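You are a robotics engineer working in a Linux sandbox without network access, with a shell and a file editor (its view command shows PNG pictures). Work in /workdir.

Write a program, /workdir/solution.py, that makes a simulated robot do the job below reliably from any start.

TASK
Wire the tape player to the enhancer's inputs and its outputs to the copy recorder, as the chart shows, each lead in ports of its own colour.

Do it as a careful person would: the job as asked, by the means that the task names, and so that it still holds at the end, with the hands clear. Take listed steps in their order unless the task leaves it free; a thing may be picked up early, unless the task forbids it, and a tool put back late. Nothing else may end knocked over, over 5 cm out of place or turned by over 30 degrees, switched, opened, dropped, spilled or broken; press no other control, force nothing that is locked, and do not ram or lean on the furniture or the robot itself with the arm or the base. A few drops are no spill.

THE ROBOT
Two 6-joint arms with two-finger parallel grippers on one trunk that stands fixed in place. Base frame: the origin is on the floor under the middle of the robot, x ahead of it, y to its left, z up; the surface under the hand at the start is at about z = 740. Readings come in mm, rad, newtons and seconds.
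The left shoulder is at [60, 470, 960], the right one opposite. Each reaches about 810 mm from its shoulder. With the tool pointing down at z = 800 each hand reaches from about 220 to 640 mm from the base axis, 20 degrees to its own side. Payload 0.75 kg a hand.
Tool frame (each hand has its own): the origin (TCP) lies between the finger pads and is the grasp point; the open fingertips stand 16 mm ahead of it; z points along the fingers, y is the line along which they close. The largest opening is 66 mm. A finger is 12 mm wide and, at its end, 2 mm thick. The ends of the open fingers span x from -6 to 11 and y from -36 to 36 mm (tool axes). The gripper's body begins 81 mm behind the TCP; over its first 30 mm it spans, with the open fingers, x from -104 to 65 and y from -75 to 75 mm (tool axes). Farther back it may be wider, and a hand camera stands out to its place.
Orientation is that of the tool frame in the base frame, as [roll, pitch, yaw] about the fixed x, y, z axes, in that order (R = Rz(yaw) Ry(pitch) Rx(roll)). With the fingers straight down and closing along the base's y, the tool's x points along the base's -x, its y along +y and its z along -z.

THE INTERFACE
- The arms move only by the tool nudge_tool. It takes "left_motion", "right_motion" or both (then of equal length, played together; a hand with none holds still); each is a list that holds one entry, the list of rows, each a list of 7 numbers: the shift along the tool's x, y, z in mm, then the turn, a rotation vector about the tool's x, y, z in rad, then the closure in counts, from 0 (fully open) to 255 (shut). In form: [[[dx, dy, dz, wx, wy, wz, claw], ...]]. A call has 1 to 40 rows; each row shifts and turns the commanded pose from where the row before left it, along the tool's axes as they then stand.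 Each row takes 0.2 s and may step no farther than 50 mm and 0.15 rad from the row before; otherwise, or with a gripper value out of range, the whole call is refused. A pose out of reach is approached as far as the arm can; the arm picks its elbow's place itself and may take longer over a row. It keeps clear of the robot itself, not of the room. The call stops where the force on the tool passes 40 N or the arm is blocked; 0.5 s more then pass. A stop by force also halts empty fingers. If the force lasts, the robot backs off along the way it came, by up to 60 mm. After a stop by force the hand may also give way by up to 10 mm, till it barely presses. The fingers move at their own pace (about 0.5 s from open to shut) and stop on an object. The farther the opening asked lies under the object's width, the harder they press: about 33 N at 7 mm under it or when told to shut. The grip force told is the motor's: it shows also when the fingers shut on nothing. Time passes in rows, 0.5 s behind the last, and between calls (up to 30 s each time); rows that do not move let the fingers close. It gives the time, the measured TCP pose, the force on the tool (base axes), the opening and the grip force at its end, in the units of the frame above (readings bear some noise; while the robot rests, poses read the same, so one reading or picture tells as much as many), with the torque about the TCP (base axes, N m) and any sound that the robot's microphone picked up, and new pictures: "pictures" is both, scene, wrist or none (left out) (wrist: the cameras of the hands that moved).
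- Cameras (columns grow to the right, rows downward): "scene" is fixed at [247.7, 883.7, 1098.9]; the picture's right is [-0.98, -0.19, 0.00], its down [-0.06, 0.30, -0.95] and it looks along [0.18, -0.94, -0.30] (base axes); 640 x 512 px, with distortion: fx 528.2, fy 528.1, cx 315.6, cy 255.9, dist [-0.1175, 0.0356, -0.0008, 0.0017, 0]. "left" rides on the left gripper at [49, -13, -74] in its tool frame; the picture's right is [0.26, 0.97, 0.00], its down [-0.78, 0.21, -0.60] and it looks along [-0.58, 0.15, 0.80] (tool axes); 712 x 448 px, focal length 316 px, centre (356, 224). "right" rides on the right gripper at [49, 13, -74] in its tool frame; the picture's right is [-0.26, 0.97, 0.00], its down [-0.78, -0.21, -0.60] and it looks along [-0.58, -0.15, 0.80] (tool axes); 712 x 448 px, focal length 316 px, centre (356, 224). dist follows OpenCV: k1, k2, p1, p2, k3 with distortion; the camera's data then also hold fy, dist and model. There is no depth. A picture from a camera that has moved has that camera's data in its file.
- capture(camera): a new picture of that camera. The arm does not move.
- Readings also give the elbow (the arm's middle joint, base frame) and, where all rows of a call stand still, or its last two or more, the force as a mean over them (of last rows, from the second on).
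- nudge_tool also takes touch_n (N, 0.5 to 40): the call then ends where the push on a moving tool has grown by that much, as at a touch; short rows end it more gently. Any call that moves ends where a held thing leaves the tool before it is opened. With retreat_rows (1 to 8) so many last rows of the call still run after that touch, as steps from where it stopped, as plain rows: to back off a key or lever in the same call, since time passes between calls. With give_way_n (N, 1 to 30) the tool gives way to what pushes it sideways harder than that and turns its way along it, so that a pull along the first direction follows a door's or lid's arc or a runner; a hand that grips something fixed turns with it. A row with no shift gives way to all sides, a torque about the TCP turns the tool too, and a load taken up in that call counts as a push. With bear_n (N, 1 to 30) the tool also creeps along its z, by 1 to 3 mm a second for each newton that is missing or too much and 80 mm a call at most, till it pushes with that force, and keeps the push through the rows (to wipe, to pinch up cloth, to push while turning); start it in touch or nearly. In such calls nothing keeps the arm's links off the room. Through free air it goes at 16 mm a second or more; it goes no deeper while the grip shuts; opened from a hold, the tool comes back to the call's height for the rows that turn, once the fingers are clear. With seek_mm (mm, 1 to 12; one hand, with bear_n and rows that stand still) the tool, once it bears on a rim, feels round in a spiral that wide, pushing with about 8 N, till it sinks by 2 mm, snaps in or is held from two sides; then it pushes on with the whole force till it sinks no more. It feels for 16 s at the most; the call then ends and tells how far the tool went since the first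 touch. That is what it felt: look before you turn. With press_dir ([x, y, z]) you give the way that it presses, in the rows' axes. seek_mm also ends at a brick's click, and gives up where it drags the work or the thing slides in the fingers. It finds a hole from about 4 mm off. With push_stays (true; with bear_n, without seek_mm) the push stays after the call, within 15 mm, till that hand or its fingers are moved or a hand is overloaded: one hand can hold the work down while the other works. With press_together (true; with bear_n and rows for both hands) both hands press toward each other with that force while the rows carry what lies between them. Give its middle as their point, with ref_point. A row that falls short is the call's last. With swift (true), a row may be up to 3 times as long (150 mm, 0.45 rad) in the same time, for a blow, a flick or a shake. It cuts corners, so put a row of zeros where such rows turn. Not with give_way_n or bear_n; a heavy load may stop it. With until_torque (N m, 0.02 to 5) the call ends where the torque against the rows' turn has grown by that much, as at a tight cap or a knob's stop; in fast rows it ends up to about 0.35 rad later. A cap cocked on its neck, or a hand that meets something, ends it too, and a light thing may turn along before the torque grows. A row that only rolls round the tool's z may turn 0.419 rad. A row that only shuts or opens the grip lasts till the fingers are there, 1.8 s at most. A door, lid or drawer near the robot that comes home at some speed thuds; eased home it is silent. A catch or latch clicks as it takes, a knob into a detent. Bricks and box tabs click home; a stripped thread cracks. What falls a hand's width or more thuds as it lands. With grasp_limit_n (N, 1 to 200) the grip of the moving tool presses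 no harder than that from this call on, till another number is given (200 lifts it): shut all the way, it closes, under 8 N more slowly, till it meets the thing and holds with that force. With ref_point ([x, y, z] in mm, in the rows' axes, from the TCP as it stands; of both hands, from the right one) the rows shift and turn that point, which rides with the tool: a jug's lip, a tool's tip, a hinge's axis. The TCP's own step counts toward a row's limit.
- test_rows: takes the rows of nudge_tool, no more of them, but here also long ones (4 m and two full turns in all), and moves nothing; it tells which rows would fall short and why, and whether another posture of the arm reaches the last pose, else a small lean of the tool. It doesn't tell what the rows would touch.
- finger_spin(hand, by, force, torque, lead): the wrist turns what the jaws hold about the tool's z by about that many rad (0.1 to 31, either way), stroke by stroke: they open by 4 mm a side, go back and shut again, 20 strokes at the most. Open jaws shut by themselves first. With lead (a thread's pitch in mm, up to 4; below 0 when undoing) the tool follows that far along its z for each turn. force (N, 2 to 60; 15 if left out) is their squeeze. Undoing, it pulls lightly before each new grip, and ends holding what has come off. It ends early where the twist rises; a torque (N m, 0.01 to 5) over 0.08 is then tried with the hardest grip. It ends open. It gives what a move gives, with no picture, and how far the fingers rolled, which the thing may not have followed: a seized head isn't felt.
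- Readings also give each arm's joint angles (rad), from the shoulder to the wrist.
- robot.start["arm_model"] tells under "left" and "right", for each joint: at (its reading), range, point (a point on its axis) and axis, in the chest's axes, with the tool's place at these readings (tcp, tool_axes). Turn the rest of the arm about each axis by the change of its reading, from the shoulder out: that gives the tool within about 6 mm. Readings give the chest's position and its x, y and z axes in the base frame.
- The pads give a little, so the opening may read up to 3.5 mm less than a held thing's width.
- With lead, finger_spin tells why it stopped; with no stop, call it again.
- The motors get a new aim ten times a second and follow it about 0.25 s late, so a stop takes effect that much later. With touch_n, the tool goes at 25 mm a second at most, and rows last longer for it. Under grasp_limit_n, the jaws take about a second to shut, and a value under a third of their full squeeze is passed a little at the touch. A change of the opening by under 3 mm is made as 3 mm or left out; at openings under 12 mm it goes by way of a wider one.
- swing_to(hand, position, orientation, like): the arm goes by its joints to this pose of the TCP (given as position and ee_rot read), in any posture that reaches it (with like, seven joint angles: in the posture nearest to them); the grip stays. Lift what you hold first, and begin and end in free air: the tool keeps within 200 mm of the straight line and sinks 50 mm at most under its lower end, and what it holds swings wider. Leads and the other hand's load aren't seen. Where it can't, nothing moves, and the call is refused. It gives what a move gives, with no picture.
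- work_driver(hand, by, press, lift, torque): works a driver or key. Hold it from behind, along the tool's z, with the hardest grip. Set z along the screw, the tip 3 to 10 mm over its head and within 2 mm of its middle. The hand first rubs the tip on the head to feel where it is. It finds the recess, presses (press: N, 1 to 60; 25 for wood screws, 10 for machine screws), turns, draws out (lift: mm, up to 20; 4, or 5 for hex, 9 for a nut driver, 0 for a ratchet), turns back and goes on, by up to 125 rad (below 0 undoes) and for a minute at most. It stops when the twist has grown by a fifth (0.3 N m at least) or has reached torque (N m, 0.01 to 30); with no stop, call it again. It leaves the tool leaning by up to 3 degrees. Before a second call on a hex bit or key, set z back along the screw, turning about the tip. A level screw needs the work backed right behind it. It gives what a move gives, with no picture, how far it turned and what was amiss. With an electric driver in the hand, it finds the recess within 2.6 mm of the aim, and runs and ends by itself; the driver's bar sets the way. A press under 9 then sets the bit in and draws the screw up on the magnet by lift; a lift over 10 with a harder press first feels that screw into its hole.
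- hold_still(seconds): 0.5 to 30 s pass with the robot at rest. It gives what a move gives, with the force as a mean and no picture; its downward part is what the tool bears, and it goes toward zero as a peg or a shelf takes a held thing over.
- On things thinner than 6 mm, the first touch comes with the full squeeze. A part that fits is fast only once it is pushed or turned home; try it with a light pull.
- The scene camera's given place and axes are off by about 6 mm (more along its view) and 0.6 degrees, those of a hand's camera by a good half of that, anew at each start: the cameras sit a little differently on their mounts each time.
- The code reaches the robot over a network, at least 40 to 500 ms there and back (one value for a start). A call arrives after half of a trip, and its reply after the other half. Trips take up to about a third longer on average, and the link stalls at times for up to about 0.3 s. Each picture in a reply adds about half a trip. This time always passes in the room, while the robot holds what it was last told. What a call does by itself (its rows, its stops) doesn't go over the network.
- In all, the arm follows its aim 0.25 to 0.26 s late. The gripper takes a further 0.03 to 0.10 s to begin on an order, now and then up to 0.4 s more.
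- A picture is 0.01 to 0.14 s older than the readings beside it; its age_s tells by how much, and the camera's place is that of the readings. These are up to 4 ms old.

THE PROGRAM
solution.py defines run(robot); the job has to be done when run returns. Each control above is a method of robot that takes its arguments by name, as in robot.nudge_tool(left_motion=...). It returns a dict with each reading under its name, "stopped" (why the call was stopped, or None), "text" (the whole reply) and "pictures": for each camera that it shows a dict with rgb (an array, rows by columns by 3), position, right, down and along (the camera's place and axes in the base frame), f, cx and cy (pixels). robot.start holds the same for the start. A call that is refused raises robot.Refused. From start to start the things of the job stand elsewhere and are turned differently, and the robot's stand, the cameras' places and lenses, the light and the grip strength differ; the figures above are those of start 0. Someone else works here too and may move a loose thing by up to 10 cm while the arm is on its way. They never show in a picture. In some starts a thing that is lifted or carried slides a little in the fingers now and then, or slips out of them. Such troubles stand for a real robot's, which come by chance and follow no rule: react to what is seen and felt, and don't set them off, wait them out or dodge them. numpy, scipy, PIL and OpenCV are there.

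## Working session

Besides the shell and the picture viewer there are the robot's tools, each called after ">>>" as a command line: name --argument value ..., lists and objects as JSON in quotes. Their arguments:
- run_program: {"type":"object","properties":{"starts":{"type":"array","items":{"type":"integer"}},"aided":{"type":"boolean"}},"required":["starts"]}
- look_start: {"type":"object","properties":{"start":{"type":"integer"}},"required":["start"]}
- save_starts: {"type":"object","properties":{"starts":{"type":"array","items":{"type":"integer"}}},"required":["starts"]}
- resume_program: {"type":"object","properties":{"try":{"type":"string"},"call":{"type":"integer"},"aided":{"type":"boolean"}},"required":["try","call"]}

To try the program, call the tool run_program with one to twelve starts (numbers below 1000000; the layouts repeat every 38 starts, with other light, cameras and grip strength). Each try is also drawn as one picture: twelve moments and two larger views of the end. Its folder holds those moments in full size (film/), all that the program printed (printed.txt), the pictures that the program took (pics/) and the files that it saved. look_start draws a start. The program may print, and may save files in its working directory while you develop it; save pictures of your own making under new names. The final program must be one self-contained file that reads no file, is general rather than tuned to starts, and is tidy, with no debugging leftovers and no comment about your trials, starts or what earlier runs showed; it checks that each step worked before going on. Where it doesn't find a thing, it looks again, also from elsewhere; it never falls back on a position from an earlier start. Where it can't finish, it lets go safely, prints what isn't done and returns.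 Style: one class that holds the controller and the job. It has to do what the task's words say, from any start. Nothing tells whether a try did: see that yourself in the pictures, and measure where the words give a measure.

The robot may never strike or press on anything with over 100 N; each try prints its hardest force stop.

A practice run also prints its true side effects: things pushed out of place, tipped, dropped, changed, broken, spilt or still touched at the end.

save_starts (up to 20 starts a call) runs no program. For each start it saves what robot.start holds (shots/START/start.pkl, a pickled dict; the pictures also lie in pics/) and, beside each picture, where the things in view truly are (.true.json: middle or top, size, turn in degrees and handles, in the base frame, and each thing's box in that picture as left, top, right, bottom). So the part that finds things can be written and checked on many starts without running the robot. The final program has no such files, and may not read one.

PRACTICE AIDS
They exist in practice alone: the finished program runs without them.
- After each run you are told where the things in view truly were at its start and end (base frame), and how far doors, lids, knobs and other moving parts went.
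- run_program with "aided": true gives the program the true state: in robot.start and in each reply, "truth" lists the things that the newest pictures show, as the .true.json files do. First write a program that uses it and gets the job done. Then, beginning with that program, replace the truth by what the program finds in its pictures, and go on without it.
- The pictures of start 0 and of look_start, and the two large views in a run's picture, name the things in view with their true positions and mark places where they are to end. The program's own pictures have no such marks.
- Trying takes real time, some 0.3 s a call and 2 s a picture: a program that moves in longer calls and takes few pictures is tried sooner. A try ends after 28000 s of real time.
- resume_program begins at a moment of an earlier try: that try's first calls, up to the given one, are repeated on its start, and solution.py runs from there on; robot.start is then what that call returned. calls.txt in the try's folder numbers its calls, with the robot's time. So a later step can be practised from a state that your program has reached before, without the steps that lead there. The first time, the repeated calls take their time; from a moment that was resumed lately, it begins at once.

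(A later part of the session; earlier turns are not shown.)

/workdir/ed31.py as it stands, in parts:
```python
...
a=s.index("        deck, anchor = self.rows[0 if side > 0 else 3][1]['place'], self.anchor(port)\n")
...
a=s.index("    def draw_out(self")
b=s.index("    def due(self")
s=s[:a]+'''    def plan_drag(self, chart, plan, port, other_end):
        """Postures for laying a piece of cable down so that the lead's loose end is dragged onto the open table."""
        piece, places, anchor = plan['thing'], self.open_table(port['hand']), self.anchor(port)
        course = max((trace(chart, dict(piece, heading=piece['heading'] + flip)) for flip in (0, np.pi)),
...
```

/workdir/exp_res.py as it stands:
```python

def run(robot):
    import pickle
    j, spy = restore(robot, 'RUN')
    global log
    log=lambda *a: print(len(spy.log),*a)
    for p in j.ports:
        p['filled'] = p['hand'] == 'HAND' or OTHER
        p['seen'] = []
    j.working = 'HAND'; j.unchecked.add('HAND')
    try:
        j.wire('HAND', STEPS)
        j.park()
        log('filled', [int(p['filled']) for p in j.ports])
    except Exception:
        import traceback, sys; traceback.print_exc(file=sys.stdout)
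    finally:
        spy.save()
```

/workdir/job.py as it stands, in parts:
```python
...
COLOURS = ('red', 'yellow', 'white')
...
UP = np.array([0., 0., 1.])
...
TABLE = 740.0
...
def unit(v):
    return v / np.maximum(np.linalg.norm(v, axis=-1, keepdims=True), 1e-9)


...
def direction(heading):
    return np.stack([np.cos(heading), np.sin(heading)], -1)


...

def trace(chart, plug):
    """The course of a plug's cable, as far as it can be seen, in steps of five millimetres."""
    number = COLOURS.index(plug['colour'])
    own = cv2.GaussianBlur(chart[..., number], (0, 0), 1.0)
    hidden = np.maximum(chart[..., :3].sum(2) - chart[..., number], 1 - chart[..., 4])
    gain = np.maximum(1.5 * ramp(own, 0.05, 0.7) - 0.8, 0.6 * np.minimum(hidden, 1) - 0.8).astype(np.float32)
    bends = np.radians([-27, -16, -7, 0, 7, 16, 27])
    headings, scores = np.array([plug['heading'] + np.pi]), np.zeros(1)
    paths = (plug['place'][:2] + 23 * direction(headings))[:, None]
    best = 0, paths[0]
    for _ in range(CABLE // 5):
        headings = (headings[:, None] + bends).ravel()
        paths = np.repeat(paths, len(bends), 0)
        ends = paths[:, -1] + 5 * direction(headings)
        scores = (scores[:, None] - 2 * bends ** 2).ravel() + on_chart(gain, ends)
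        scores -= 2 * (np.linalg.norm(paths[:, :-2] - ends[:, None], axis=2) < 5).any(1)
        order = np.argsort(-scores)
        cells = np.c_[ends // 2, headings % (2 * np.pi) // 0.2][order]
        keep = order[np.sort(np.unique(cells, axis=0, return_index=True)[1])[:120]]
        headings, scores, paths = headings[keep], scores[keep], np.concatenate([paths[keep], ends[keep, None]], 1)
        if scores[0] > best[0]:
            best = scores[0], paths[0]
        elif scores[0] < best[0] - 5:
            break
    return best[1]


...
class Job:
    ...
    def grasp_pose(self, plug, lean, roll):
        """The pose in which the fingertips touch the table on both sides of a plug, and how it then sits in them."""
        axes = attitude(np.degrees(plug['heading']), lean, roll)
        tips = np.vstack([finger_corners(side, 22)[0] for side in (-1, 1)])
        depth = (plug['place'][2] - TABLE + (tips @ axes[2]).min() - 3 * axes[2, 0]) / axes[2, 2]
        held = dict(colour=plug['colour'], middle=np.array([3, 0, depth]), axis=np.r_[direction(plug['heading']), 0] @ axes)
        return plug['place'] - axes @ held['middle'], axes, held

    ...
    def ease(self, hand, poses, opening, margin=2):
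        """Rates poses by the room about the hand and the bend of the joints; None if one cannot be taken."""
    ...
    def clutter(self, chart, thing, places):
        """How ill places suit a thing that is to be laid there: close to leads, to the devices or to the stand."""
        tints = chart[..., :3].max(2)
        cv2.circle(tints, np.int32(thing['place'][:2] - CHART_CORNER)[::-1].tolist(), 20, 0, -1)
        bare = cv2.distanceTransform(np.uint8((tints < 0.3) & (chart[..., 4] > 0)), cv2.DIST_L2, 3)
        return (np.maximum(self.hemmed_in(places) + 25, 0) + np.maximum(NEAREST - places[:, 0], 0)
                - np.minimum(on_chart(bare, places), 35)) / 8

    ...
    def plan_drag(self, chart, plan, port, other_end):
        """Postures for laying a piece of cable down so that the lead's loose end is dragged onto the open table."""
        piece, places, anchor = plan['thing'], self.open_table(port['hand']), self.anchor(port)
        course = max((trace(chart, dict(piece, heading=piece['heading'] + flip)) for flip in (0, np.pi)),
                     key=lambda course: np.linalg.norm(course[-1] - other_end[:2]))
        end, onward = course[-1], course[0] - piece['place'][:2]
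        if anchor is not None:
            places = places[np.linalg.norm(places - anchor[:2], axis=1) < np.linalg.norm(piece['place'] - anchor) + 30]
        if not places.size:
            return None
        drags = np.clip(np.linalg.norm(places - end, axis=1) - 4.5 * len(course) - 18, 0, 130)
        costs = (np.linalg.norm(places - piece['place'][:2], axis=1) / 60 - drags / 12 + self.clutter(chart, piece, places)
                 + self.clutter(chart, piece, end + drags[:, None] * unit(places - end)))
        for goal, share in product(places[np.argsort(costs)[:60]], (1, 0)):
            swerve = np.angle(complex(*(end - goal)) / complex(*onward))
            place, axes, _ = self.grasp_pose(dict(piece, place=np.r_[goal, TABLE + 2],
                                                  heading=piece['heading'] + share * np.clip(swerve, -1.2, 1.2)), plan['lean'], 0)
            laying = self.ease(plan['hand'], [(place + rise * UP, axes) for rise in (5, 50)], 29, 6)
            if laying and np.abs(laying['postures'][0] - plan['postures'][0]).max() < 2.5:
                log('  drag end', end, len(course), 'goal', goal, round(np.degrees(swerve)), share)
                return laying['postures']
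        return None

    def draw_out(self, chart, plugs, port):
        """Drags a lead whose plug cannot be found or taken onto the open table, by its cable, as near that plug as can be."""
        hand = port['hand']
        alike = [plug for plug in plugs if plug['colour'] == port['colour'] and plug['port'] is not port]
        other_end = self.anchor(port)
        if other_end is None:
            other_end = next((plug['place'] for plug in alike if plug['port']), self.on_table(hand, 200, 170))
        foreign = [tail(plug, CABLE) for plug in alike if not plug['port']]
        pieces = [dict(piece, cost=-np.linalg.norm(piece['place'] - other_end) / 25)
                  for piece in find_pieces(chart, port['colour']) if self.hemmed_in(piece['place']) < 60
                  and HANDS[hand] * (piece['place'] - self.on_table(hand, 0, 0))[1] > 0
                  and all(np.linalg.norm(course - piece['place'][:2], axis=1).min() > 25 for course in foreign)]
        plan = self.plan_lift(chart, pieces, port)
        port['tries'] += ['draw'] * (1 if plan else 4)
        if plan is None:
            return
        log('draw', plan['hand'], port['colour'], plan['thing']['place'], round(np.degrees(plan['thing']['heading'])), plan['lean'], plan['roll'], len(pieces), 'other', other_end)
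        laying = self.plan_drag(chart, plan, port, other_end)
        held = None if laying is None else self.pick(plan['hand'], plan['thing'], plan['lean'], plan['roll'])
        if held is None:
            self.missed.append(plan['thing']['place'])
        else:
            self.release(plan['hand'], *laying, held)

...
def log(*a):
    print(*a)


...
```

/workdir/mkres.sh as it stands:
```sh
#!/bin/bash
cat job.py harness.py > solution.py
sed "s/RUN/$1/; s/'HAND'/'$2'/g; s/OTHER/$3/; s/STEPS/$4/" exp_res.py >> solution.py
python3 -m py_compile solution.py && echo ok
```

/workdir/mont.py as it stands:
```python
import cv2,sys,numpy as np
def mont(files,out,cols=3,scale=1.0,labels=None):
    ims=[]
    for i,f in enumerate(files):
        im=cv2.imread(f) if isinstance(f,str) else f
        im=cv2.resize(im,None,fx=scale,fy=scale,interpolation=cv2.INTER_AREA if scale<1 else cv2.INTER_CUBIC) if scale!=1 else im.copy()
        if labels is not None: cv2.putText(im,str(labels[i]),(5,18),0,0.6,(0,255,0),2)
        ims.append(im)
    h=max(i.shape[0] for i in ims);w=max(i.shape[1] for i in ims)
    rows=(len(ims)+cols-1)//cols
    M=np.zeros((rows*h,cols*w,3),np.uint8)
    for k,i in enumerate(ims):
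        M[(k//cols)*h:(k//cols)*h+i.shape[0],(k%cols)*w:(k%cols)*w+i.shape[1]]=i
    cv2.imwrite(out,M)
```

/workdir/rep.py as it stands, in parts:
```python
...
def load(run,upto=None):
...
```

>>> resume_program --try "030_start118" --call 385 --aided false

```text
start 118: the program ran to its end; ended at 1149 s after 147 calls; force stops 0; side effects: none; picture: runs/034_start118/film.png
truly, at the start (base frame, mm): red lead middle [244.0, 311.0, 742.0]; red plug middle [256.0, 484.0, 746.0], turned 161.0 degrees; red plug middle [217.0, 138.0, 746.0], turned 162.0 degrees; yellow lead middle [307.0, 254.0, 742.0]; yellow plug middle [316.0, 427.0, 746.0], turned 159.0 degrees; yellow plug middle [282.0, 80.0, 746.0], turned 164.0 degrees; white lead middle [416.0, 305.0, 742.0]; white plug middle [416.0, 478.0, 746.0], turned 159.0 degrees; white plug middle [398.0, 131.0, 746.0], turned 169.0 degrees; white lead middle [213.0, -218.0, 742.0]; red lead middle [281.0, -167.0, 743.0]; red plug middle [284.0, 6.0, 746.0], turned 13.0 degrees; red plug middle [250.0, -336.0, 746.0], turned -11.0 degrees; yellow lead middle [369.0, -191.0, 742.0]; yellow plug middle [362.0, -16.0, 746.0], turned 14.0 degrees; yellow plug middle [363.0, -364.0, 746.0], turned 9.0 degrees
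truly, at the end (base frame, mm): red lead middle [436.0, 148.0, 818.0]; red plug middle [430.0, 262.0, 790.0], turned 87.0 degrees; red plug middle [483.0, 40.0, 801.0], turned 172.0 degrees; yellow lead middle [432.0, 220.0, 806.0]; yellow plug middle [434.0, 352.0, 790.0], turned 87.0 degrees; yellow plug middle [483.0, 85.0, 801.0], turned -180.0 degrees; white lead middle [439.0, 210.0, 811.0]; white plug middle [432.0, 307.0, 790.0], turned 87.0 degrees; white plug middle [483.0, 130.0, 801.0], turned -176.0 degrees; red lead middle [281.0, -167.0, 743.0]; red plug middle [284.0, 6.0, 746.0], turned 13.0 degrees; yellow lead middle [369.0, -191.0, 742.0]; yellow plug middle [362.0, -16.0, 746.0], turned 14.0 degrees; tape player middle [553.0, 302.0, 792.0], turned -93.0 degrees; copy recorder middle [548.0, -278.0, 792.0], turned -89.0 degrees
```

```bash
cd /workdir && for r in 033 034; do grep -v settle runs/${r}_start118/out.txt | sed -E 's/^([0-9]+ plugs [0-9]+).*(r\([0-9]+,[0-9]{2,3},[^ ]*).*/\1 \2/' | grep -v 'near\|dodge\|hole\|inspect\|seating\|down' | cut -c1-150 | head -40; done
```

```text
8   check 29 3 [(1, 0), (1, 0), (1, 0)]
14   relocate [[-1.2 -0.3  0. ]]
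14   check 32 3 [(1, 0), (1, 0), (1, 1)]
22 plugs 36 r(198,105,258;71,238;0.00)
22 draw left red [241. 256. 742.] 170 15 0 80 other [446.8 259.8 790.1]
22   drag end [218.3 260. ] 1 goal [325.  149.5] -36 0
24   grasp 9.2 roll 0 skew 0 [ 0.8  0.4  2.2  0.2  0.7 -2.7]
31   shut [0.0, -0.9, 1.2] width 2.3
38   check 38 1 [(1, 0), (1, 0), (0, 1)]
46 plugs 42 w(214,-44,90;77,-214;0.00) r(289,3,88;81,-160;0.00) y(367,-19,88;81,-182;0.00) r(251,-333,264;81,-183;0.00) w(205,-395,266;81,-227;0.00) y
48 plugs 43 w(214,-44,90;78,-214;0.00) y(367,-19,88;81,-182;0.00) r(289,3,88;79,-163;0.00) r(251,-333,264;80,-182;0.00) w(205,-395,266;79,-230;0.00) y
50 plugs 44 w(214,-44,90;78,-214;0.00) y(367,-19,88;81,-182;0.00) r(289,3,88;79,-163;0.00) r(251,-333,264;80,-182;0.00) w(205,-395,266;79,-230;0.00) y
52 plugs 45 w(214,-44,90;78,-214;0.00) y(367,-19,88;81,-182;0.00) r(289,3,88;79,-163;0.00) r(251,-333,264;80,-182;0.00) w(205,-395,266;79,-230;0.00) y
54 plugs 46 w(214,-44,90;78,-214;0.00) y(367,-19,88;81,-182;0.00) r(289,3,88;79,-163;0.00) r(251,-333,264;80,-182;0.00) w(205,-395,266;79,-230;0.00) y
56 plugs 47 w(214,-44,90;78,-214;0.00) y(367,-19,88;81,-185;0.00) r(251,-333,264;81,-182;0.00) r(290,3,88;81,-164;0.00) y(363,-366,272;81,-222;0.00) w
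58 plugs 48 w(214,-44,90;78,-214;0.00) y(367,-19,88;81,-185;0.00) r(251,-333,264;81,-182;0.00) r(290,3,88;81,-164;0.00) y(363,-366,272;81,-222;0.00) w
60 plugs 49 w(214,-44,90;78,-214;0.00) y(367,-19,88;81,-186;0.00) r(251,-333,264;81,-182;0.00) r(290,3,88;81,-165;0.00) y(363,-366,272;81,-222;0.00) w
62 plugs 50 w(214,-44,90;78,-214;0.00) y(367,-19,88;81,-186;0.00) r(251,-333,264;81,-182;0.00) r(290,3,88;81,-165;0.00) y(363,-366,272;81,-222;0.00) w
64 plugs 51 w(214,-44,90;78,-214;0.00) y(367,-19,88;81,-186;0.00) r(251,-333,264;81,-182;0.00) r(290,3,88;81,-165;0.00) y(363,-366,272;81,-222;0.00) w
66 plugs 52 w(214,-44,90;78,-214;0.00) y(367,-19,88;81,-186;0.00) r(289,3,88;81,-164;0.00) r(251,-333,264;81,-182;0.00) y(363,-366,272;81,-222;0.00) w
66 draw left red [224.  93. 742.] 170 15 0 56 other [446.8 259.8 790.1]
66   drag end [201.3  97. ] 1 goal [355.   89.5] 7 1
68   grasp 9.2 roll 0 skew 0 [ 1.1  0.7  1.7  0.2  1.  -2.4]
74   shut [0.1, 1.9, 6.7] width 3.0
81   check 54 1 [(1, 0), (1, 0), (0, 1)]
89 plugs 58 r(312,13,261;72,160;0.01)
89 plan left red enh [312.9  13.7 746.5] 3.0 behind 0 42 0 direct
91   grasp 8.6 roll 0 skew 0 [ 0.8  0.7  1.8  1.3  0.6 -2.1]
97   shut [0.4, 0.1, 0.8] width 11.6
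110   push [array([-1.4, -0.2,  2.9]), 5.0, 8.5, 9.6, 10.8, 15.4] [-1.2  0.6 15.4] 13 [-0.8, 1.8, 16.0] ['heard: snap']
119   check 64 3 [(1, 0), (1, 0), (1, 0)]
125   check 67 3 [(1, 0), (1, 0), (1, 0)]
126 filled [1, 1, 1, 1, 1, 1, 0, 0, 0, 0, 0, 0]
8   check 29 3 [(1, 0), (1, 0), (1, 0)]
14   relocate [[-1.3 -0.1  0. ]]
14   check 32 3 [(1, 0), (1, 0), (1, 1)]
22 plugs 36 w(214,-44,91;77,-214;0.00) r(289,2,88;80,-162;0.00) y(368,-19,88;81,-185;0.00) r(253,-333,265;81,-183;0.00) w(207,-395,266;81,-228;0.00) y
24 plugs 37 w(214,-44,91;77,-214;0.00) y(367,-18,89;81,-182;0.00) r(289,2,88;79,-163;0.00) r(253,-333,265;80,-182;0.00) w(207,-395,266;81,-230;0.00) y
26 plugs 38 w(214,-44,91;77,-214;0.00) y(367,-18,89;81,-182;0.00) r(289,2,88;79,-163;0.00) r(253,-333,265;80,-182;0.00) w(207,-395,266;81,-230;0.00) y
28 plugs 39 w(214,-44,91;77,-214;0.00) y(367,-18,89;81,-182;0.00) r(289,2,88;79,-163;0.00) r(253,-333,265;80,-182;0.00) w(207,-395,266;81,-230;0.00) y
30 plugs 40 w(214,-44,91;77,-214;0.00) y(367,-18,89;81,-182;0.00) r(289,2,88;79,-163;0.00) r(253,-333,265;80,-182;0.00) w(207,-395,266;81,-230;0.00) y
32 plugs 41 w(214,-44,91;77,-214;0.00) y(367,-18,89;81,-184;0.00) r(253,-333,265;81,-182;0.00) r(289,3,86;80,-163;0.00) y(364,-363,274;81,-220;0.00) w
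34 plugs 42 w(214,-44,91;77,-214;0.00) y(367,-18,89;81,-184;0.00) r(253,-333,265;81,-182;0.00) r(289,3,86;80,-163;0.00) y(364,-363,274;81,-220;0.00) w
36 plugs 43 w(214,-44,91;77,-214;0.00) y(367,-18,89;81,-184;0.00) r(253,-333,265;81,-182;0.00) r(289,3,86;81,-163;0.00) y(364,-363,274;81,-220;0.00) w
38 plugs 44 w(214,-44,91;77,-214;0.00) y(367,-18,89;81,-184;0.00) r(253,-333,265;81,-182;0.00) r(289,3,86;81,-163;0.00) y(364,-363,274;81,-220;0.00) w
40 plugs 45 w(214,-44,91;77,-214;0.00) y(367,-18,89;81,-184;0.00) r(253,-333,265;81,-182;0.00) r(289,3,86;81,-163;0.00) y(364,-363,274;81,-220;0.00) w
42 plugs 46 w(214,-44,91;77,-214;0.00) y(368,-19,89;81,-185;0.00) r(289,3,85;81,-163;0.00) r(253,-333,265;81,-182;0.00) y(364,-363,274;81,-220;0.00) w
42 draw left red [224. 230. 742.] 180 15 0 46 other [446.8 259.8 790.1]
42   drag end [201. 230.] 1 goal [325.  134.5] -38 1
44   grasp 9.2 roll 0 skew 0 [ 0.9  0.4  2.2  0.2  0.7 -2.7]
50   shut [-0.9, 3.8, 7.7] width 1.7
57   check 48 1 [(1, 0), (1, 0), (0, 1)]
65 plugs 52 w(214,-45,91;23,-205;0.00) r(289,2,88;80,-162;0.00) y(368,-20,88;81,-186;0.00) r(251,-331,264;81,-181;0.00) w(205,-392,267;81,-225;0.00) y
67 plugs 53 w(214,-45,91;23,-205;0.00) r(289,2,88;79,-163;0.00) y(368,-18,88;81,-184;0.00) r(251,-331,264;80,-180;0.00) w(205,-392,267;78,-229;0.00) y
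69 plugs 54 w(214,-45,91;23,-205;0.00) r(289,2,88;79,-163;0.00) y(368,-18,88;81,-184;0.00) r(251,-331,264;80,-180;0.00) w(205,-392,267;78,-229;0.00) y
71 plugs 55 w(214,-45,91;23,-205;0.00) r(289,2,88;79,-163;0.00) y(368,-18,88;81,-184;0.00) r(251,-331,264;80,-180;0.00) w(205,-392,267;78,-229;0.00) y
73 plugs 56 w(214,-45,91;23,-205;0.00) r(289,2,88;79,-163;0.00) y(368,-18,88;81,-184;0.00) r(251,-331,264;80,-180;0.00) w(205,-392,267;78,-229;0.00) y
75 plugs 57 w(214,-45,91;23,-205;0.00) y(368,-18,88;81,-187;0.00) r(251,-331,264;81,-180;0.00) r(290,2,86;80,-164;0.00) w(205,-392,267;78,-229;0.00) y
77 plugs 58 w(214,-45,91;23,-205;0.00) y(368,-18,88;81,-187;0.00) r(251,-331,264;81,-180;0.00) r(290,2,86;80,-164;0.00) w(205,-392,267;78,-229;0.00) y
79 plugs 59 w(214,-45,91;23,-205;0.00) y(368,-18,88;81,-187;0.00) r(251,-331,264;81,-180;0.00) r(290,2,86;80,-165;0.00) w(205,-392,267;78,-229;0.00) y
81 plugs 60 w(214,-45,91;23,-205;0.00) y(368,-18,88;81,-187;0.00) r(251,-331,264;81,-180;0.00) r(290,2,86;80,-165;0.00) w(205,-392,267;78,-229;0.00) y
83 plugs 61 w(214,-45,91;23,-205;0.00) y(368,-18,88;81,-187;0.00) r(251,-331,264;81,-180;0.00) r(290,2,86;80,-165;0.00) w(205,-392,267;78,-229;0.00) y
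85 plugs 62 w(214,-45,91;23,-205;0.00) y(368,-18,89;81,-187;0.00) r(289,3,86;80,-166;0.00) r(251,-331,264;81,-180;0.00) w(205,-392,267;78,-229;0.00) y
85 draw left red [235. 117. 742.] 160 15 0 78 other [446.8 259.8 790.1]
85   drag end [197.5 148.5] 7 goal [355.   59.5] -9 1
87   grasp 8.2 roll 0 skew 10 [ 1.   0.6  1.8  0.2  1.  -2.6]
93   shut [-2.2, 2.8, 6.5] width 3.0
100   check 64 1 [(1, 0), (1, 0), (0, 1)]
108 plugs 68 r(283,62,194;66,148;0.00)
108 plan left red enh [283.9  62.5 746.5] 4.6 behind 0 37 0 direct
110   grasp 9.2 roll 0 skew 0 [ 0.8  0.9  1.3  0.6  1.3 -2.3]
116   shut [0.6, 0.6, 6.5] width 11.9
130   push [array([-1. ,  0.2,  2.7]), 3.8, 4.9, 8.8, 9.7, 14.8] [-1.9  1.2 14.8] 13 [-0.7, 3.6, 14.0] ['heard: snap']
```

```bash
cd /workdir && cat > ed32.py <<'E'
s=open('job.py').read()
def rep(a,b):
    global s
    assert s.count(a)==1,(s.count(a),a)
    s=s.replace(a,b)
rep('''def trace(chart, plug):
    """The course of a plug's cable, as far as it can be seen, in steps of five millimetres."""
    number = COLOURS.index(plug['colour'])
''','''def trace(chart, thing):
    """The course of the cable behind a plug or a piece of it, as far as it can be seen, in steps of five millimetres."""
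    number = COLOURS.index(thing['colour'])
''')
rep('''np.array([plug['heading'] + np.pi]), np.zeros(1)
    paths = (plug['place'][:2] + 23 * direction(headings))[:, None]
''','''np.array([thing['heading'] + np.pi]), np.zeros(1)
    paths = (thing['place'][:2] + (5 if thing['behind'] else 23) * direction(headings))[:, None]
''')
rep("- 4.5 * len(course) - 18, 0, 130)","- 4.5 * len(course), 0, 130)")
open('job.py','w').write(s)
E
python3 ed32.py && ./mkres.sh 031_start118 left False 5; for r in 029_start81:240 027_start65:371 027_start64:606 027_start61:355 029_start83:320 029_start89:289 027_start67:626; do R=${r%:*}; N=${r#*:}; echo "== $R"; awk -v n=$N '$1<=n' runs/$R/out.txt | grep ' check ' | tail -1 | cut -c1-70;  awk -v n=$N '$1==n' runs/$R/out.txt | cut -c1-250; done
```

```text
ok
== 029_start81
212   check 79 1 [(1, 0), (1, 0), (0, 1)]
240 plugs 93 w(323,79,285;72,231;0.00) y(361,-33,97;46,-190;0.00) r(318,31,83;81,-130;0.00) r(260,51,272;78,223;0.00) w(232,-33,87;80,-196;0.00) y(202,72,251;78,236;0.00) w(203,-383,268;81,-220;0.00) r(274,-314,257;81,-156;0.00) y(407,-380,276;81,-22
240 draw left red [275. 113. 742.] 70 0 0 80
== 027_start65
343   check 99 1 [(1, 0), (0, 1), (0, 1)]
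371 plugs 113 w(262,-71,78;78,-229;0.00) y(374,-54,95;81,-213;0.00) r(216,140,273;78,280;0.00) w(195,-410,261;80,-253;0.00) r(321,-79,75;81,-234;0.00) r(250,-416,265;80,-261;0.00) y(398,-400,279;81,-248;0.00)
371 draw left yellow [224. 343. 742.] 160 15 0 56
== 027_start64
578   check 145 1 [(0, 1), (0, 1), (1, 0)]
606 plugs 159 y(287,-151,86;77,246;0.00) y(463,310,319;17,-482;0.12)
606 draw right red [ 257. -287.  742.] 10 -15 0 66
== 027_start61
328   check 92 1 [(1, 0), (0, 1), (0, 1)]
355 plugs 106 y(318,-105,97;81,-112;0.00) w(225,-217,93;78,-222;0.00) r(291,-179,94;81,-178;0.00) r(242,228,68;74,345;0.08) w(247,-563,276;79,-235;0.00) r(308,-518,280;81,-195;0.00) y(342,-454,278;81,-139;0.00)
355 draw right yellow [ 333. -145.  742.] 130 0 0 80
== 029_start83
292   check 83 1 [(0, 1), (1, 0), (1, 0)]
320 plugs 97 w(377,-20,270;81,-177;0.00) r(278,122,245;81,-313;0.03) y(289,0,258;81,-197;0.00) y(361,343,79;81,-218;0.01) r(399,450,73;81,-325;0.00)
320 draw right yellow [ 406. -177.  742.] 20 0 0 64
== 029_start89
261   check 67 3 [(1, 0), (1, 0), (0, 0)]
289 plugs 81 w(347,8,274;81,-246;0.00) w(227,-184,93;81,266;0.00) r(242,-113,97;79,186;0.00) r(254,-22,270;79,-223;0.00) y(336,-80,84;74,169;0.00) y(305,-52,272;81,-186;0.00) w(327,358,91;81,-288;0.00) r(252,327,85;80,-237;0.00) y(291,295,88;81,-216;
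289 draw right white [ 344. -435.  742.] 310 0 0 82
== 027_start67
599   check 170 1 [(0, 1), (1, 0), (0, 1)]
626 plugs 184 w(448,-83,28;5,-78;0.00) w(493,-23,64;79,-132;0.00) r(366,-89,91;81,-160;0.00) w(363,-353,251;80,-168;0.02) y(418,-149,103;81,-213;0.00) r(363,-432,273;81,-177;0.00) y(481,-495,276;81,-242;0.00)
626 draw left red [272.  82. 742.] 10 0 0 68
```

>>> resume_program --try "030_start118" --call 276 --aided false

```text
start 118: the program ran to its end; ended at 722 s after 88 calls; force stops 0; side effects: none; picture: runs/035_start118/film.png
truly, at the start (base frame, mm): red lead middle [244.0, 311.0, 742.0]; red plug middle [256.0, 484.0, 746.0], turned 161.0 degrees; red plug middle [217.0, 138.0, 746.0], turned 162.0 degrees; yellow lead middle [307.0, 254.0, 742.0]; yellow plug middle [316.0, 427.0, 746.0], turned 159.0 degrees; yellow plug middle [282.0, 80.0, 746.0], turned 164.0 degrees; white lead middle [416.0, 305.0, 742.0]; white plug middle [416.0, 478.0, 746.0], turned 159.0 degrees; white plug middle [398.0, 131.0, 746.0], turned 169.0 degrees; white lead middle [213.0, -218.0, 742.0]; red lead middle [281.0, -167.0, 743.0]; red plug middle [284.0, 6.0, 746.0], turned 13.0 degrees; red plug middle [250.0, -336.0, 746.0], turned -11.0 degrees; yellow lead middle [369.0, -191.0, 742.0]; yellow plug middle [362.0, -16.0, 746.0], turned 14.0 degrees; yellow plug middle [363.0, -364.0, 746.0], turned 9.0 degrees
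truly, at the end (base frame, mm): red lead middle [425.0, 145.0, 815.0]; red plug middle [430.0, 262.0, 790.0], turned 88.0 degrees; red plug middle [483.0, 40.0, 801.0], turned 175.0 degrees; yellow lead middle [429.0, 218.0, 805.0]; yellow plug middle [434.0, 352.0, 790.0], turned 87.0 degrees; yellow plug middle [483.0, 85.0, 801.0], turned -180.0 degrees; white lead middle [438.0, 210.0, 812.0]; white plug middle [432.0, 307.0, 790.0], turned 87.0 degrees; white plug middle [483.0, 130.0, 801.0], turned -176.0 degrees; red lead middle [281.0, -167.0, 743.0]; red plug middle [284.0, 6.0, 746.0], turned 13.0 degrees; yellow lead middle [369.0, -191.0, 742.0]; yellow plug middle [362.0, -16.0, 746.0], turned 14.0 degrees; tape player middle [553.0, 302.0, 792.0], turned -93.0 degrees; copy recorder middle [548.0, -278.0, 792.0], turned -89.0 degrees
```

```bash
cd /workdir && grep -E ' (draw|drag|plan|push|filled|!)|Error' runs/035_start118/out.txt | cut -c1-130
```

```text
22 draw left red [240. 257. 742.] 170 15 0 78 other [446.8 259.8 790.1]
22   drag end [196.6  94.8] 39 goal [325.  374.5] 75 1
47 plan left red enh [242.1 250.1 746.5] 10.1 behind 0 42 0 direct
71   push [array([-0.6, -0.5,  3.1]), 4.5, 6.3, 9.7, 10.6, 15.1] [-0.5  0.2 15.1] 13 [0.1, 0.4, 14.8] ['heard: snap']
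87 filled [1, 1, 1, 1, 1, 1, 0, 0, 0, 0, 0, 0]
```

```bash
cd /workdir && ./mkres.sh 029_start81 left False 4
```

```text
ok
```

>>> resume_program --try "029_start81" --call 210 --aided false

```text
start 81: the program ran to its end; ended at 787 s after 163 calls; force stops 0; side effects: none; picture: runs/036_start81/film.png
truly, at the start (base frame, mm): red lead middle [237.0, 218.0, 742.0]; red plug middle [202.0, 388.0, 746.0], turned 176.0 degrees; red plug middle [260.0, 45.0, 746.0], turned 175.0 degrees; yellow lead middle [246.0, 187.0, 743.0]; yellow plug middle [296.0, 351.0, 746.0], turned 152.0 degrees; yellow plug middle [189.0, 20.0, 746.0], turned 47.0 degrees; white lead middle [344.0, 275.0, 742.0]; white plug middle [302.0, 443.0, 746.0], turned 172.0 degrees; white plug middle [369.0, 101.0, 746.0], turned -178.0 degrees; white lead middle [224.0, -207.0, 742.0]; white plug middle [232.0, -32.0, 746.0], turned 9.0 degrees; white plug middle [204.0, -379.0, 746.0], turned 8.0 degrees; red lead middle [304.0, -141.0, 742.0]; red plug middle [319.0, 33.0, 746.0], turned 6.0 degrees; red plug middle [275.0, -313.0, 746.0], turned 2.0 degrees; yellow lead middle [389.0, -206.0, 742.0]
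truly, at the end (base frame, mm): red lead middle [383.0, 173.0, 776.0]; red plug middle [425.0, 262.0, 790.0], turned 96.0 degrees; red plug middle [290.0, 64.0, 748.0], turned -71.0 degrees; yellow lead middle [406.0, 207.0, 800.0]; yellow plug middle [415.0, 351.0, 790.0], turned 95.0 degrees; yellow plug middle [458.0, 75.0, 801.0], turned 151.0 degrees; white lead middle [427.0, 205.0, 814.0]; white plug middle [420.0, 307.0, 790.0], turned 95.0 degrees; white plug middle [460.0, 120.0, 801.0], turned -180.0 degrees; white lead middle [224.0, -207.0, 742.0]; white plug middle [232.0, -32.0, 746.0], turned 10.0 degrees; white plug middle [204.0, -379.0, 746.0], turned 8.0 degrees; red lead middle [304.0, -141.0, 742.0]; red plug middle [319.0, 33.0, 746.0], turned 6.0 degrees; red plug middle [275.0, -313.0, 746.0], turned 2.0 degrees; yellow lead middle [389.0, -206.0, 742.0]
```

```bash
cd /workdir && ./mkres.sh 027_start65 left False 3
```

```text
ok
```

>>> resume_program --try "027_start65" --call 341 --aided false

```text
start 65: the program ran to its end; ended at 908 s after 140 calls; force stops 0; side effects: none; picture: runs/037_start65/film.png
truly, at the start (base frame, mm): red lead middle [238.0, 270.0, 742.0]; red plug middle [218.0, 442.0, 746.0], turned 170.0 degrees; red plug middle [245.0, 95.0, 746.0], turned 173.0 degrees; yellow lead middle [234.0, 222.0, 745.0]; yellow plug middle [263.0, 389.0, 747.0], turned 178.0 degrees; white lead middle [382.0, 278.0, 742.0]; white plug middle [348.0, 448.0, 746.0], turned 171.0 degrees; white plug middle [400.0, 104.0, 746.0], turned -180.0 degrees; white lead middle [231.0, -241.0, 742.0]; white plug middle [255.0, -68.0, 746.0], turned 1.0 degrees; white plug middle [193.0, -410.0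, 746.0], turned 2.0 degrees; red lead middle [287.0, -249.0, 742.0]; red plug middle [314.0, -76.0, 746.0], turned 1.0 degrees; red plug middle [248.0, -418.0, 746.0], turned 1.0 degrees; yellow lead middle [387.0, -224.0, 742.0]; yellow plug middle [367.0, -50.0, 746.0], turned 19.0 degrees
truly, at the end (base frame, mm): red lead middle [303.0, 223.0, 755.0]; red plug middle [431.0, 264.0, 790.0], turned 88.0 degrees; red plug middle [187.0, 130.0, 747.0], turned 144.0 degrees; yellow lead middle [328.0, 258.0, 778.0]; yellow plug middle [430.0, 353.0, 790.0], turned 91.0 degrees; yellow plug middle [200.0, 299.0, 750.0], turned 76.0 degrees; white lead middle [439.0, 207.0, 813.0]; white plug middle [431.0, 308.0, 790.0], turned 89.0 degrees; white plug middle [489.0, 123.0, 801.0], turned 177.0 degrees; white lead middle [231.0, -241.0, 742.0]; white plug middle [255.0, -68.0, 746.0], turned 1.0 degrees; red lead middle [287.0, -249.0, 742.0]; red plug middle [314.0, -76.0, 746.0], turned 1.0 degrees; red plug middle [248.0, -418.0, 746.0], turned 1.0 degrees; yellow lead middle [387.0, -224.0, 742.0]; yellow plug middle [367.0, -50.0, 746.0], turned 19.0 degrees
```

```bash
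cd /workdir && ./mkres.sh 027_start64 right True 3
```

```text
ok
```

>>> resume_program --try "027_start64" --call 576 --aided false

```text
start 64: the program ran to its end; ended at 1336 s after 129 calls; force stops 0; side effects: none; picture: runs/038_start64/film.png
truly, at the start (base frame, mm): red lead middle [281.0, 167.0, 742.0]; red plug middle [286.0, 340.0, 746.0], turned 162.0 degrees; red plug middle [262.0, -7.0, 746.0], turned 164.0 degrees; yellow lead middle [366.0, 189.0, 743.0]; yellow plug middle [360.0, 361.0, 746.0], turned 1.0 degrees; yellow plug middle [363.0, 14.0, 746.0], turned 173.0 degrees; white lead middle [410.0, 210.0, 743.0]; white plug middle [402.0, 382.0, 746.0], turned 166.0 degrees; white plug middle [402.0, 35.0, 746.0], turned 27.0 degrees; white lead middle [244.0, -276.0, 742.0]; white plug middle [235.0, -102.0, 746.0], turned 12.0 degrees; white plug middle [240.0, -450.0, 746.0], turned 13.0 degrees; red lead middle [361.0, -272.0, 742.0]; red plug middle [368.0, -97.0, 746.0], turned 8.0 degrees; red plug middle [342.0, -444.0, 746.0], turned 8.0 degrees; yellow lead middle [425.0, -252.0, 742.0]
truly, at the end (base frame, mm): red lead middle [468.0, 97.0, 819.0]; red plug middle [465.0, 216.0, 790.0], turned 85.0 degrees; red plug middle [514.0, -13.0, 801.0], turned 152.0 degrees; yellow lead middle [456.0, 171.0, 807.0]; yellow plug middle [465.0, 306.0, 790.0], turned 90.0 degrees; yellow plug middle [515.0, 32.0, 801.0], turned -145.0 degrees; white lead middle [455.0, 159.0, 808.0]; white plug middle [465.0, 261.0, 790.0], turned 90.0 degrees; white plug middle [517.0, 77.0, 801.0], turned 177.0 degrees; white lead middle [466.0, -271.0, 817.0]; white plug middle [511.0, -163.0, 801.0], turned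 0.0 degrees; white plug middle [474.0, -384.0, 790.0], turned 89.0 degrees; red lead middle [442.0, -197.0, 809.0]; red plug middle [512.0, -118.0, 801.0], turned -55.0 degrees; red plug middle [475.0, -295.0, 790.0], turned 90.0 degrees; yellow lead middle [450.0, -203.0, 816.0]
```

```bash
cd /workdir && ./mkres.sh 029_start83 right False 3
```

```text
ok
```

>>> resume_program --try "029_start83" --call 290 --aided false

```text
start 83: the program ran to its end; ended at 734 s after 106 calls; force stops 0; side effects: none; picture: runs/039_start83/film.png
truly, at the start (base frame, mm): red lead middle [341.0, 278.0, 747.0]; red plug middle [392.0, 445.0, 746.0], turned 144.0 degrees; red plug middle [269.0, 120.0, 747.0], turned -156.0 degrees; yellow lead middle [325.0, 168.0, 742.0]; yellow plug middle [354.0, 338.0, 746.0], turned 77.0 degrees; yellow plug middle [281.0, -2.0, 746.0], turned 157.0 degrees; white lead middle [386.0, 151.0, 742.0]; white plug middle [389.0, 324.0, 746.0], turned 145.0 degrees; white plug middle [366.0, -23.0, 746.0], turned 167.0 degrees; white lead middle [270.0, -257.0, 742.0]; white plug middle [269.0, -82.0, 746.0], turned 9.0 degrees; white plug middle [257.0, -429.0, 746.0], turned 10.0 degrees; red lead middle [458.0, -201.0, 743.0]; red plug middle [447.0, -25.0, 746.0], turned 12.0 degrees; red plug middle [457.0, -378.0, 747.0], turned -134.0 degrees; yellow lead middle [442.0, -283.0, 743.0]
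truly, at the end (base frame, mm): red lead middle [341.0, 278.0, 747.0]; red plug middle [392.0, 445.0, 746.0], turned 144.0 degrees; red plug middle [269.0, 120.0, 747.0], turned -156.0 degrees; yellow lead middle [325.0, 168.0, 742.0]; yellow plug middle [354.0, 338.0, 746.0], turned 77.0 degrees; yellow plug middle [281.0, -2.0, 746.0], turned 157.0 degrees; white lead middle [386.0, 152.0, 742.0]; white plug middle [389.0, 324.0, 746.0], turned 145.0 degrees; white plug middle [369.0, -22.0, 746.0], turned 172.0 degrees; white lead middle [466.0, -268.0, 808.0]; white plug middle [517.0, -155.0, 801.0], turned -1.0 degrees; white plug middle [480.0, -389.0, 790.0], turned 93.0 degrees; red lead middle [465.0, -186.0, 797.0]; red plug middle [519.0, -110.0, 801.0], turned 0.0 degrees; red plug middle [477.0, -299.0, 790.0], turned 91.0 degrees; yellow lead middle [465.0, -212.0, 803.0]
```

```bash
cd /workdir && ./mkres.sh 029_start89 right False 3
```

```text
ok
```

>>> resume_program --try "029_start89" --call 255 --aided false

```text
start 89: the program ran to its end; ended at 723 s after 108 calls; force stops 0; side effects: none; picture: runs/040_start89/film.png
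truly, at the start (base frame, mm): red lead middle [267.0, 151.0, 742.0]; red plug middle [261.0, 324.0, 746.0], turned 166.0 degrees; red plug middle [259.0, -24.0, 746.0], turned 168.0 degrees; yellow lead middle [313.0, 121.0, 743.0]; yellow plug middle [300.0, 292.0, 746.0], turned 138.0 degrees; yellow plug middle [309.0, -56.0, 746.0], turned 171.0 degrees; white lead middle [355.0, 182.0, 743.0]; white plug middle [336.0, 353.0, 746.0], turned 160.0 degrees; white plug middle [354.0, 6.0, 746.0], turned 175.0 degrees; white lead middle [245.0, -355.0, 743.0]; white plug middle [229.0, -183.0, 747.0], turned -7.0 degrees; white plug middle [253.0, -526.0, 746.0], turned 16.0 degrees; red lead middle [276.0, -281.0, 743.0]; red plug middle [245.0, -111.0, 746.0], turned 17.0 degrees; red plug middle [281.0, -451.0, 747.0], turned -15.0 degrees; yellow lead middle [347.0, -315.0, 742.0]
truly, at the end (base frame, mm): red lead middle [267.0, 151.0, 742.0]; red plug middle [261.0, 324.0, 746.0], turned 166.0 degrees; yellow lead middle [313.0, 121.0, 743.0]; yellow plug middle [300.0, 292.0, 746.0], turned 138.0 degrees; yellow plug middle [309.0, -56.0, 746.0], turned 171.0 degrees; white lead middle [355.0, 182.0, 743.0]; white plug middle [336.0, 353.0, 746.0], turned 160.0 degrees; white plug middle [354.0, 6.0, 746.0], turned 175.0 degrees; white lead middle [405.0, -314.0, 818.0]; white plug middle [453.0, -202.0, 801.0], turned -1.0 degrees; white plug middle [412.0, -435.0, 789.0], turned 112.0 degrees; red lead middle [418.0, -250.0, 805.0]; red plug middle [456.0, -157.0, 801.0], turned 0.0 degrees; red plug middle [427.0, -346.0, 790.0], turned 85.0 degrees; yellow lead middle [344.0, -266.0, 754.0]; yellow plug middle [341.0, -81.0, 747.0], turned 116.0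 degrees
```

```bash
cd /workdir; for d in runs/03[6-9]_* runs/040_*; do echo == $d; grep -E ' (draw|drag|plan|push|filled|!|spot)|Error' $d/out.txt | sed -E 's/push .*\] ([0-9]+) \[.*\] (\[.*\])$/push \1 \2/' | cut -c1-130; done
```

```text
== runs/036_start81
42 draw left red [266. 290. 742.] 340 -15 0 84 other [259.8  52.6 746.5]
42   drag end [202.  400.2] 31 goal [310.  154.5] -46 1
65 plan left red deck [305.2 291.3 746.5] 10.9 behind 0 37 0 direct
87   push 16 ['heard: snap']
100 plan left white enh [324.2  78.9 746.5] 14.1 behind 0 42 0 direct
122   push 16 ['heard: snap']
135 plan left yellow enh [209.5  81.3 746.5] 10.8 behind 0 42 -7 direct
158   push 13 ['heard: snap']
162 filled [1, 1, 1, 1, 1, 0, 0, 0, 0, 0, 0, 0]
== runs/037_start65
42 draw left yellow [284. 287. 742.] 20 -15 0 56 other [450.3 351.5 790.5]
42   drag end [193.7 329. ] 29 goal [370.  466.4] 18 1
82 draw left yellow [273. 289. 742.] 30 -15 0 64 other [450.3 351.5 790.5]
82   drag end [196.1 357.6] 25 goal [355.  166.4] -80 1
125 draw left yellow [232. 199. 742.] 190 15 0 82 other [450.3 351.5 790.5]
125   drag end [191.  173.9] 10 goal [325.  286.4] 30 1
139 filled [1, 1, 1, 1, 0, 0, 0, 0, 0, 0, 0, 0]
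== runs/038_start64
42 draw right red [ 252. -287.  742.] 0 -15 0 64 other [ 494.4 -293.8  789.7]
42   drag end [ 196.1 -233.4] 16 goal [ 325. -394.] -51 1
65 plan right red enh [ 332.6 -379.5  746.5] 10.1 behind 0 37 0 direct
90   push 13 ['heard: snap']
103 plan right yellow enh [ 287.1 -149.8  746.5] 15.4 behind 0 42 0 direct
124   push 13 ['heard: snap']
128 filled [1, 1, 1, 1, 1, 1, 1, 1, 1, 1, 1, 1]
== runs/039_start83
42 draw right yellow [ 407. -177.  742.] 20 0 0 66 other [ 495.2 -346.3  789.7]
42   drag end [ 483.6 -181.5] 16 goal [ 295.  -281.3] 8 1
65 plan right yellow enh [ 441.4 -175.   746.5] 34.7 behind 0 42 7 direct
89   push 13 ['heard: snap']
105 filled [0, 0, 0, 0, 0, 0, 1, 1, 1, 1, 1, 1]
== runs/040_start89
22 plan right white enh [ 227.5 -182.8  746.5] 3.5 behind 0 0 21 shift
33  spot -1.8 ('right', 8.1) [ 295.  -134.8  746.5] 108 106 7
47 plan right white enh [ 296.3 -137.   746.5] 9.1 behind 0 42 0 direct
70   push 13 ['heard: snap']
83 plan right red enh [ 242.9 -112.3  746.5] 13.0 behind 0 42 0 direct
103   push 10 ['heard: snap']
107 filled [0, 0, 0, 0, 0, 0, 0, 1, 1, 1, 1, 1]
```

```bash
cd /workdir && grep -v 'settle\|plugs' runs/037_start65/out.txt | cut -c1-150; python3 - <<'E'
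import pickle,cv2,numpy as np
from mont import mont
s,L=pickle.load(open('runs/037_start65/log.pkl','rb'))
V={i+1:p['rgb'] for i,l in enumerate(L) for h,p in l['r']['pictures'].items() if h!='scene'}
print(list(V))
for i in list(range(46,55))+list(range(86,98))+list(range(129,139)):
    r=L[i]['r']
    if 'left_position' in r: print(i+1,r['left_position'],r['left_contact_force'],r['left_grip_width'])
ids=[k for k in V if k in (20,44,60,84,103,127)]
mont([(255*(V[i][...,::-1]/255.)**.7).astype('uint8') for i in ids],'v/a.png',3,0.7,ids)
E
```

```text
8   check 29 3 [(1, 0), (1, 0), (1, 0)]
14   relocate [[-0.9  0.8  0.1]
 [-1.4  0.9  0.3]]
14   check 32 3 [(1, 0), (1, 1), (1, 1)]
42 draw left yellow [284. 287. 742.] 20 -15 0 56 other [450.3 351.5 790.5]
42   drag end [193.7 329. ] 29 goal [370.  466.4] 18 1
44  near cable 47 [(array([-16.,  -6.,   0.]), -10, -63), (array([-7., -3.,  0.]), 0, -8), (array([ 1., -1.,  0.]), -10, -1), (array([15.,  3.,  0.]),
44   grasp 9.2 roll 0 skew 0 [0.6 0.4 2.2 0.3 0.7 0.5]
48   down 0.0 [-0.7, 1.6, 14.1]
50   shut [-1.1, 1.6, 5.2] width 0.0
54   check 48 1 [(1, 0), (0, 1), (0, 1)]
82 draw left yellow [273. 289. 742.] 30 -15 0 64 other [450.3 351.5 790.5]
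82   drag end [196.1 357.6] 25 goal [355.  166.4] -80 1
84  near cable 63 [(array([-4., -3.,  0.]), 0, -14), (array([-1., -1.,  0.]), 0, -1), (array([10.,  5.,  0.]), -10, -11), (array([13.,  6.,  0.]), -10
84   grasp 8.9 roll 0 skew 0 [0.5 0.4 2.3 0.4 0.6 0.7]
88   down -0.1 [-0.4, 1.0, 16.0]
90   shut [1.8, 2.1, 8.4] width 1.8
97   check 64 1 [(1, 0), (0, 1), (0, 1)]
125 draw left yellow [232. 199. 742.] 190 15 0 82 other [450.3 351.5 790.5]
125   drag end [191.  173.9] 10 goal [325.  286.4] 30 1
127  near cable 79 [(array([-6.,  0.,  0.]), 10, -6), (array([7., 1., 0.]), -20, -7), (array([22., -3.,  0.]), -30, -22), (array([11.,  1.,  0.]), -20
127   grasp 9.0 roll 0 skew 0 [ 0.9  0.4  2.2  0.4  0.7 -2.3]
131   down -0.1 [-0.3, 0.4, 8.3]
133   shut [-0.5, 1.2, 4.4] width 1.4
139 filled [1, 1, 1, 1, 0, 0, 0, 0, 0, 0, 0, 0]
[4, 6, 8, 10, 12, 14, 16, 18, 20, 22, 24, 26, 28, 30, 32, 34, 36, 38, 40, 42, 44, 54, 56, 58, 60, 62, 64, 66, 68, 70, 72, 74, 76, 78, 80, 82, 84, 97, 99, 101, 103, 105, 107, 109, 111, 113, 115, 117, 119, 121, 123, 125, 127]
47 [284.2, 292.2, 776.2] [0.2, -0.8, 2.1] 28.1
48 [283.5, 293.0, 758.3] [-0.7, 1.6, 14.1] 28.4
49 [283.5, 293.0, 758.2] [0.4, 0.1, 9.3] 28.1
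50 [283.3, 294.1, 758.4] [-1.1, 1.6, 5.2] 0.0
51 [282.8, 294.5, 758.5] [-0.7, 0.2, -0.6] 28.1
52 [285.9, 291.9, 818.3] [-0.8, 1.1, -3.3] 28.1
53 [446.1, 99.0, 923.0] [-3.9, 4.8, -0.9] 65.9
55 [259.1, 64.4, 927.7] [2.5, -6.4, -0.8] 65.9
87 [270.1, 295.6, 775.8] [1.0, -1.6, 2.1] 28.1
88 [270.1, 295.5, 758.1] [-0.4, 1.0, 16.0] 28.4
89 [270.0, 295.6, 758.1] [1.0, 1.2, 11.3] 28.1
90 [269.6, 297.4, 758.1] [1.8, 2.1, 8.4] 1.8
91 [272.0, 295.4, 817.5] [0.1, 1.6, -3.0] 1.8
92 [359.4, 176.5, 806.4] [-5.7, 7.4, 1.2] 1.8
93 [359.5, 176.6, 762.1] [1.8, 2.3, 5.2] 1.8
94 [359.4, 177.8, 762.4] [-1.4, 0.9, 0.1] 28.8
95 [355.2, 169.3, 807.6] [0.7, 0.0, -2.9] 28.8
96 [447.9, 98.6, 926.6] [1.4, -1.9, -1.4] 65.9
98 [258.2, 65.9, 926.7] [3.1, -5.7, -1.1] 65.9
130 [220.2, 206.0, 777.9] [0.4, -1.5, 2.6] 28.8
131 [220.6, 206.4, 759.4] [-0.3, 0.4, 8.3] 29.2
132 [220.5, 206.5, 759.4] [1.5, 0.9, 5.2] 28.8
133 [220.0, 207.9, 759.3] [-0.5, 1.2, 4.4] 1.4
134 [222.0, 206.7, 819.7] [0.1, 0.8, -4.7] 1.4
135 [318.0, 290.1, 809.4] [-3.4, 0.4, 1.5] 1.4
136 [316.7, 290.1, 763.4] [1.1, -0.8, 1.9] 1.4
137 [315.0, 291.4, 762.2] [-2.5, 1.4, 1.9] 28.4
138 [318.3, 291.0, 808.7] [-0.3, -0.4, -4.3] 28.4
139 [357.1, 472.3, 1087.1] [0.6, 0.7, -3.2] 28.4
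```

View /workdir/v/a.png

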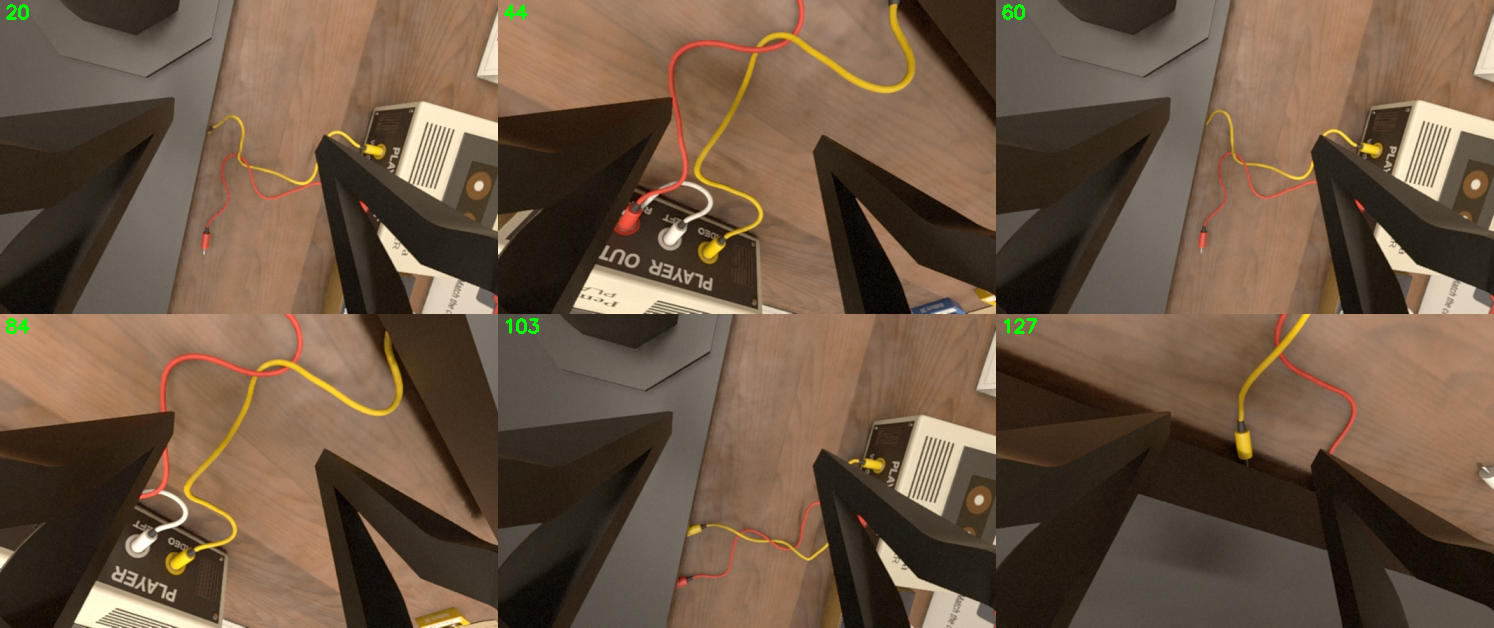

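```bash
cd /workdir && cat > ed33.py <<'E'
s=open('job.py').read()
def rep(a,b):
    global s
    assert s.count(a)==1,(s.count(a),a)
    s=s.replace(a,b)
rep("        end, onward = course[-1], course[0] - piece['place'][:2]\n","        end, onward = course[-1], np.arctan2(*(course[0] - piece['place'][:2])[::-1])\n")
a=s.index("        for goal, share in product(")
b=s.index("    def draw_out(self")
s=s[:a]+'''        swerves = np.linspace(-1.2, 1.2, 7)
        for goal in places[np.argsort(costs)[:60]]:
            pointing = direction(onward + swerves)
            awkward = self.clutter(chart, piece, goal + 100 * pointing) + 2 * np.linalg.norm(pointing - unit(end - goal), axis=1)
            for swerve in swerves[np.argsort(awkward)[:4]]:
                laid = dict(piece, place=np.r_[goal, TABLE + 2], heading=piece['heading'] + swerve)
                place, axes, _ = self.grasp_pose(laid, plan['lean'], 0)
                laying = self.ease(plan['hand'], [(place + rise * UP, axes) for rise in (5, 50)], 29, 6)
                if laying and np.abs(laying['postures'][0] - plan['postures'][0]).max() < 2.5:
                    log('  drag end', end, len(course), 'goal', goal, round(np.degrees(onward)), round(np.degrees(swerve)))
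                    return laying['postures']
        return None

'''+s[b:]
open('job.py','w').write(s)
E
python3 ed33.py && ./mkres.sh 027_start65 left False 4
```

```text
ok
```

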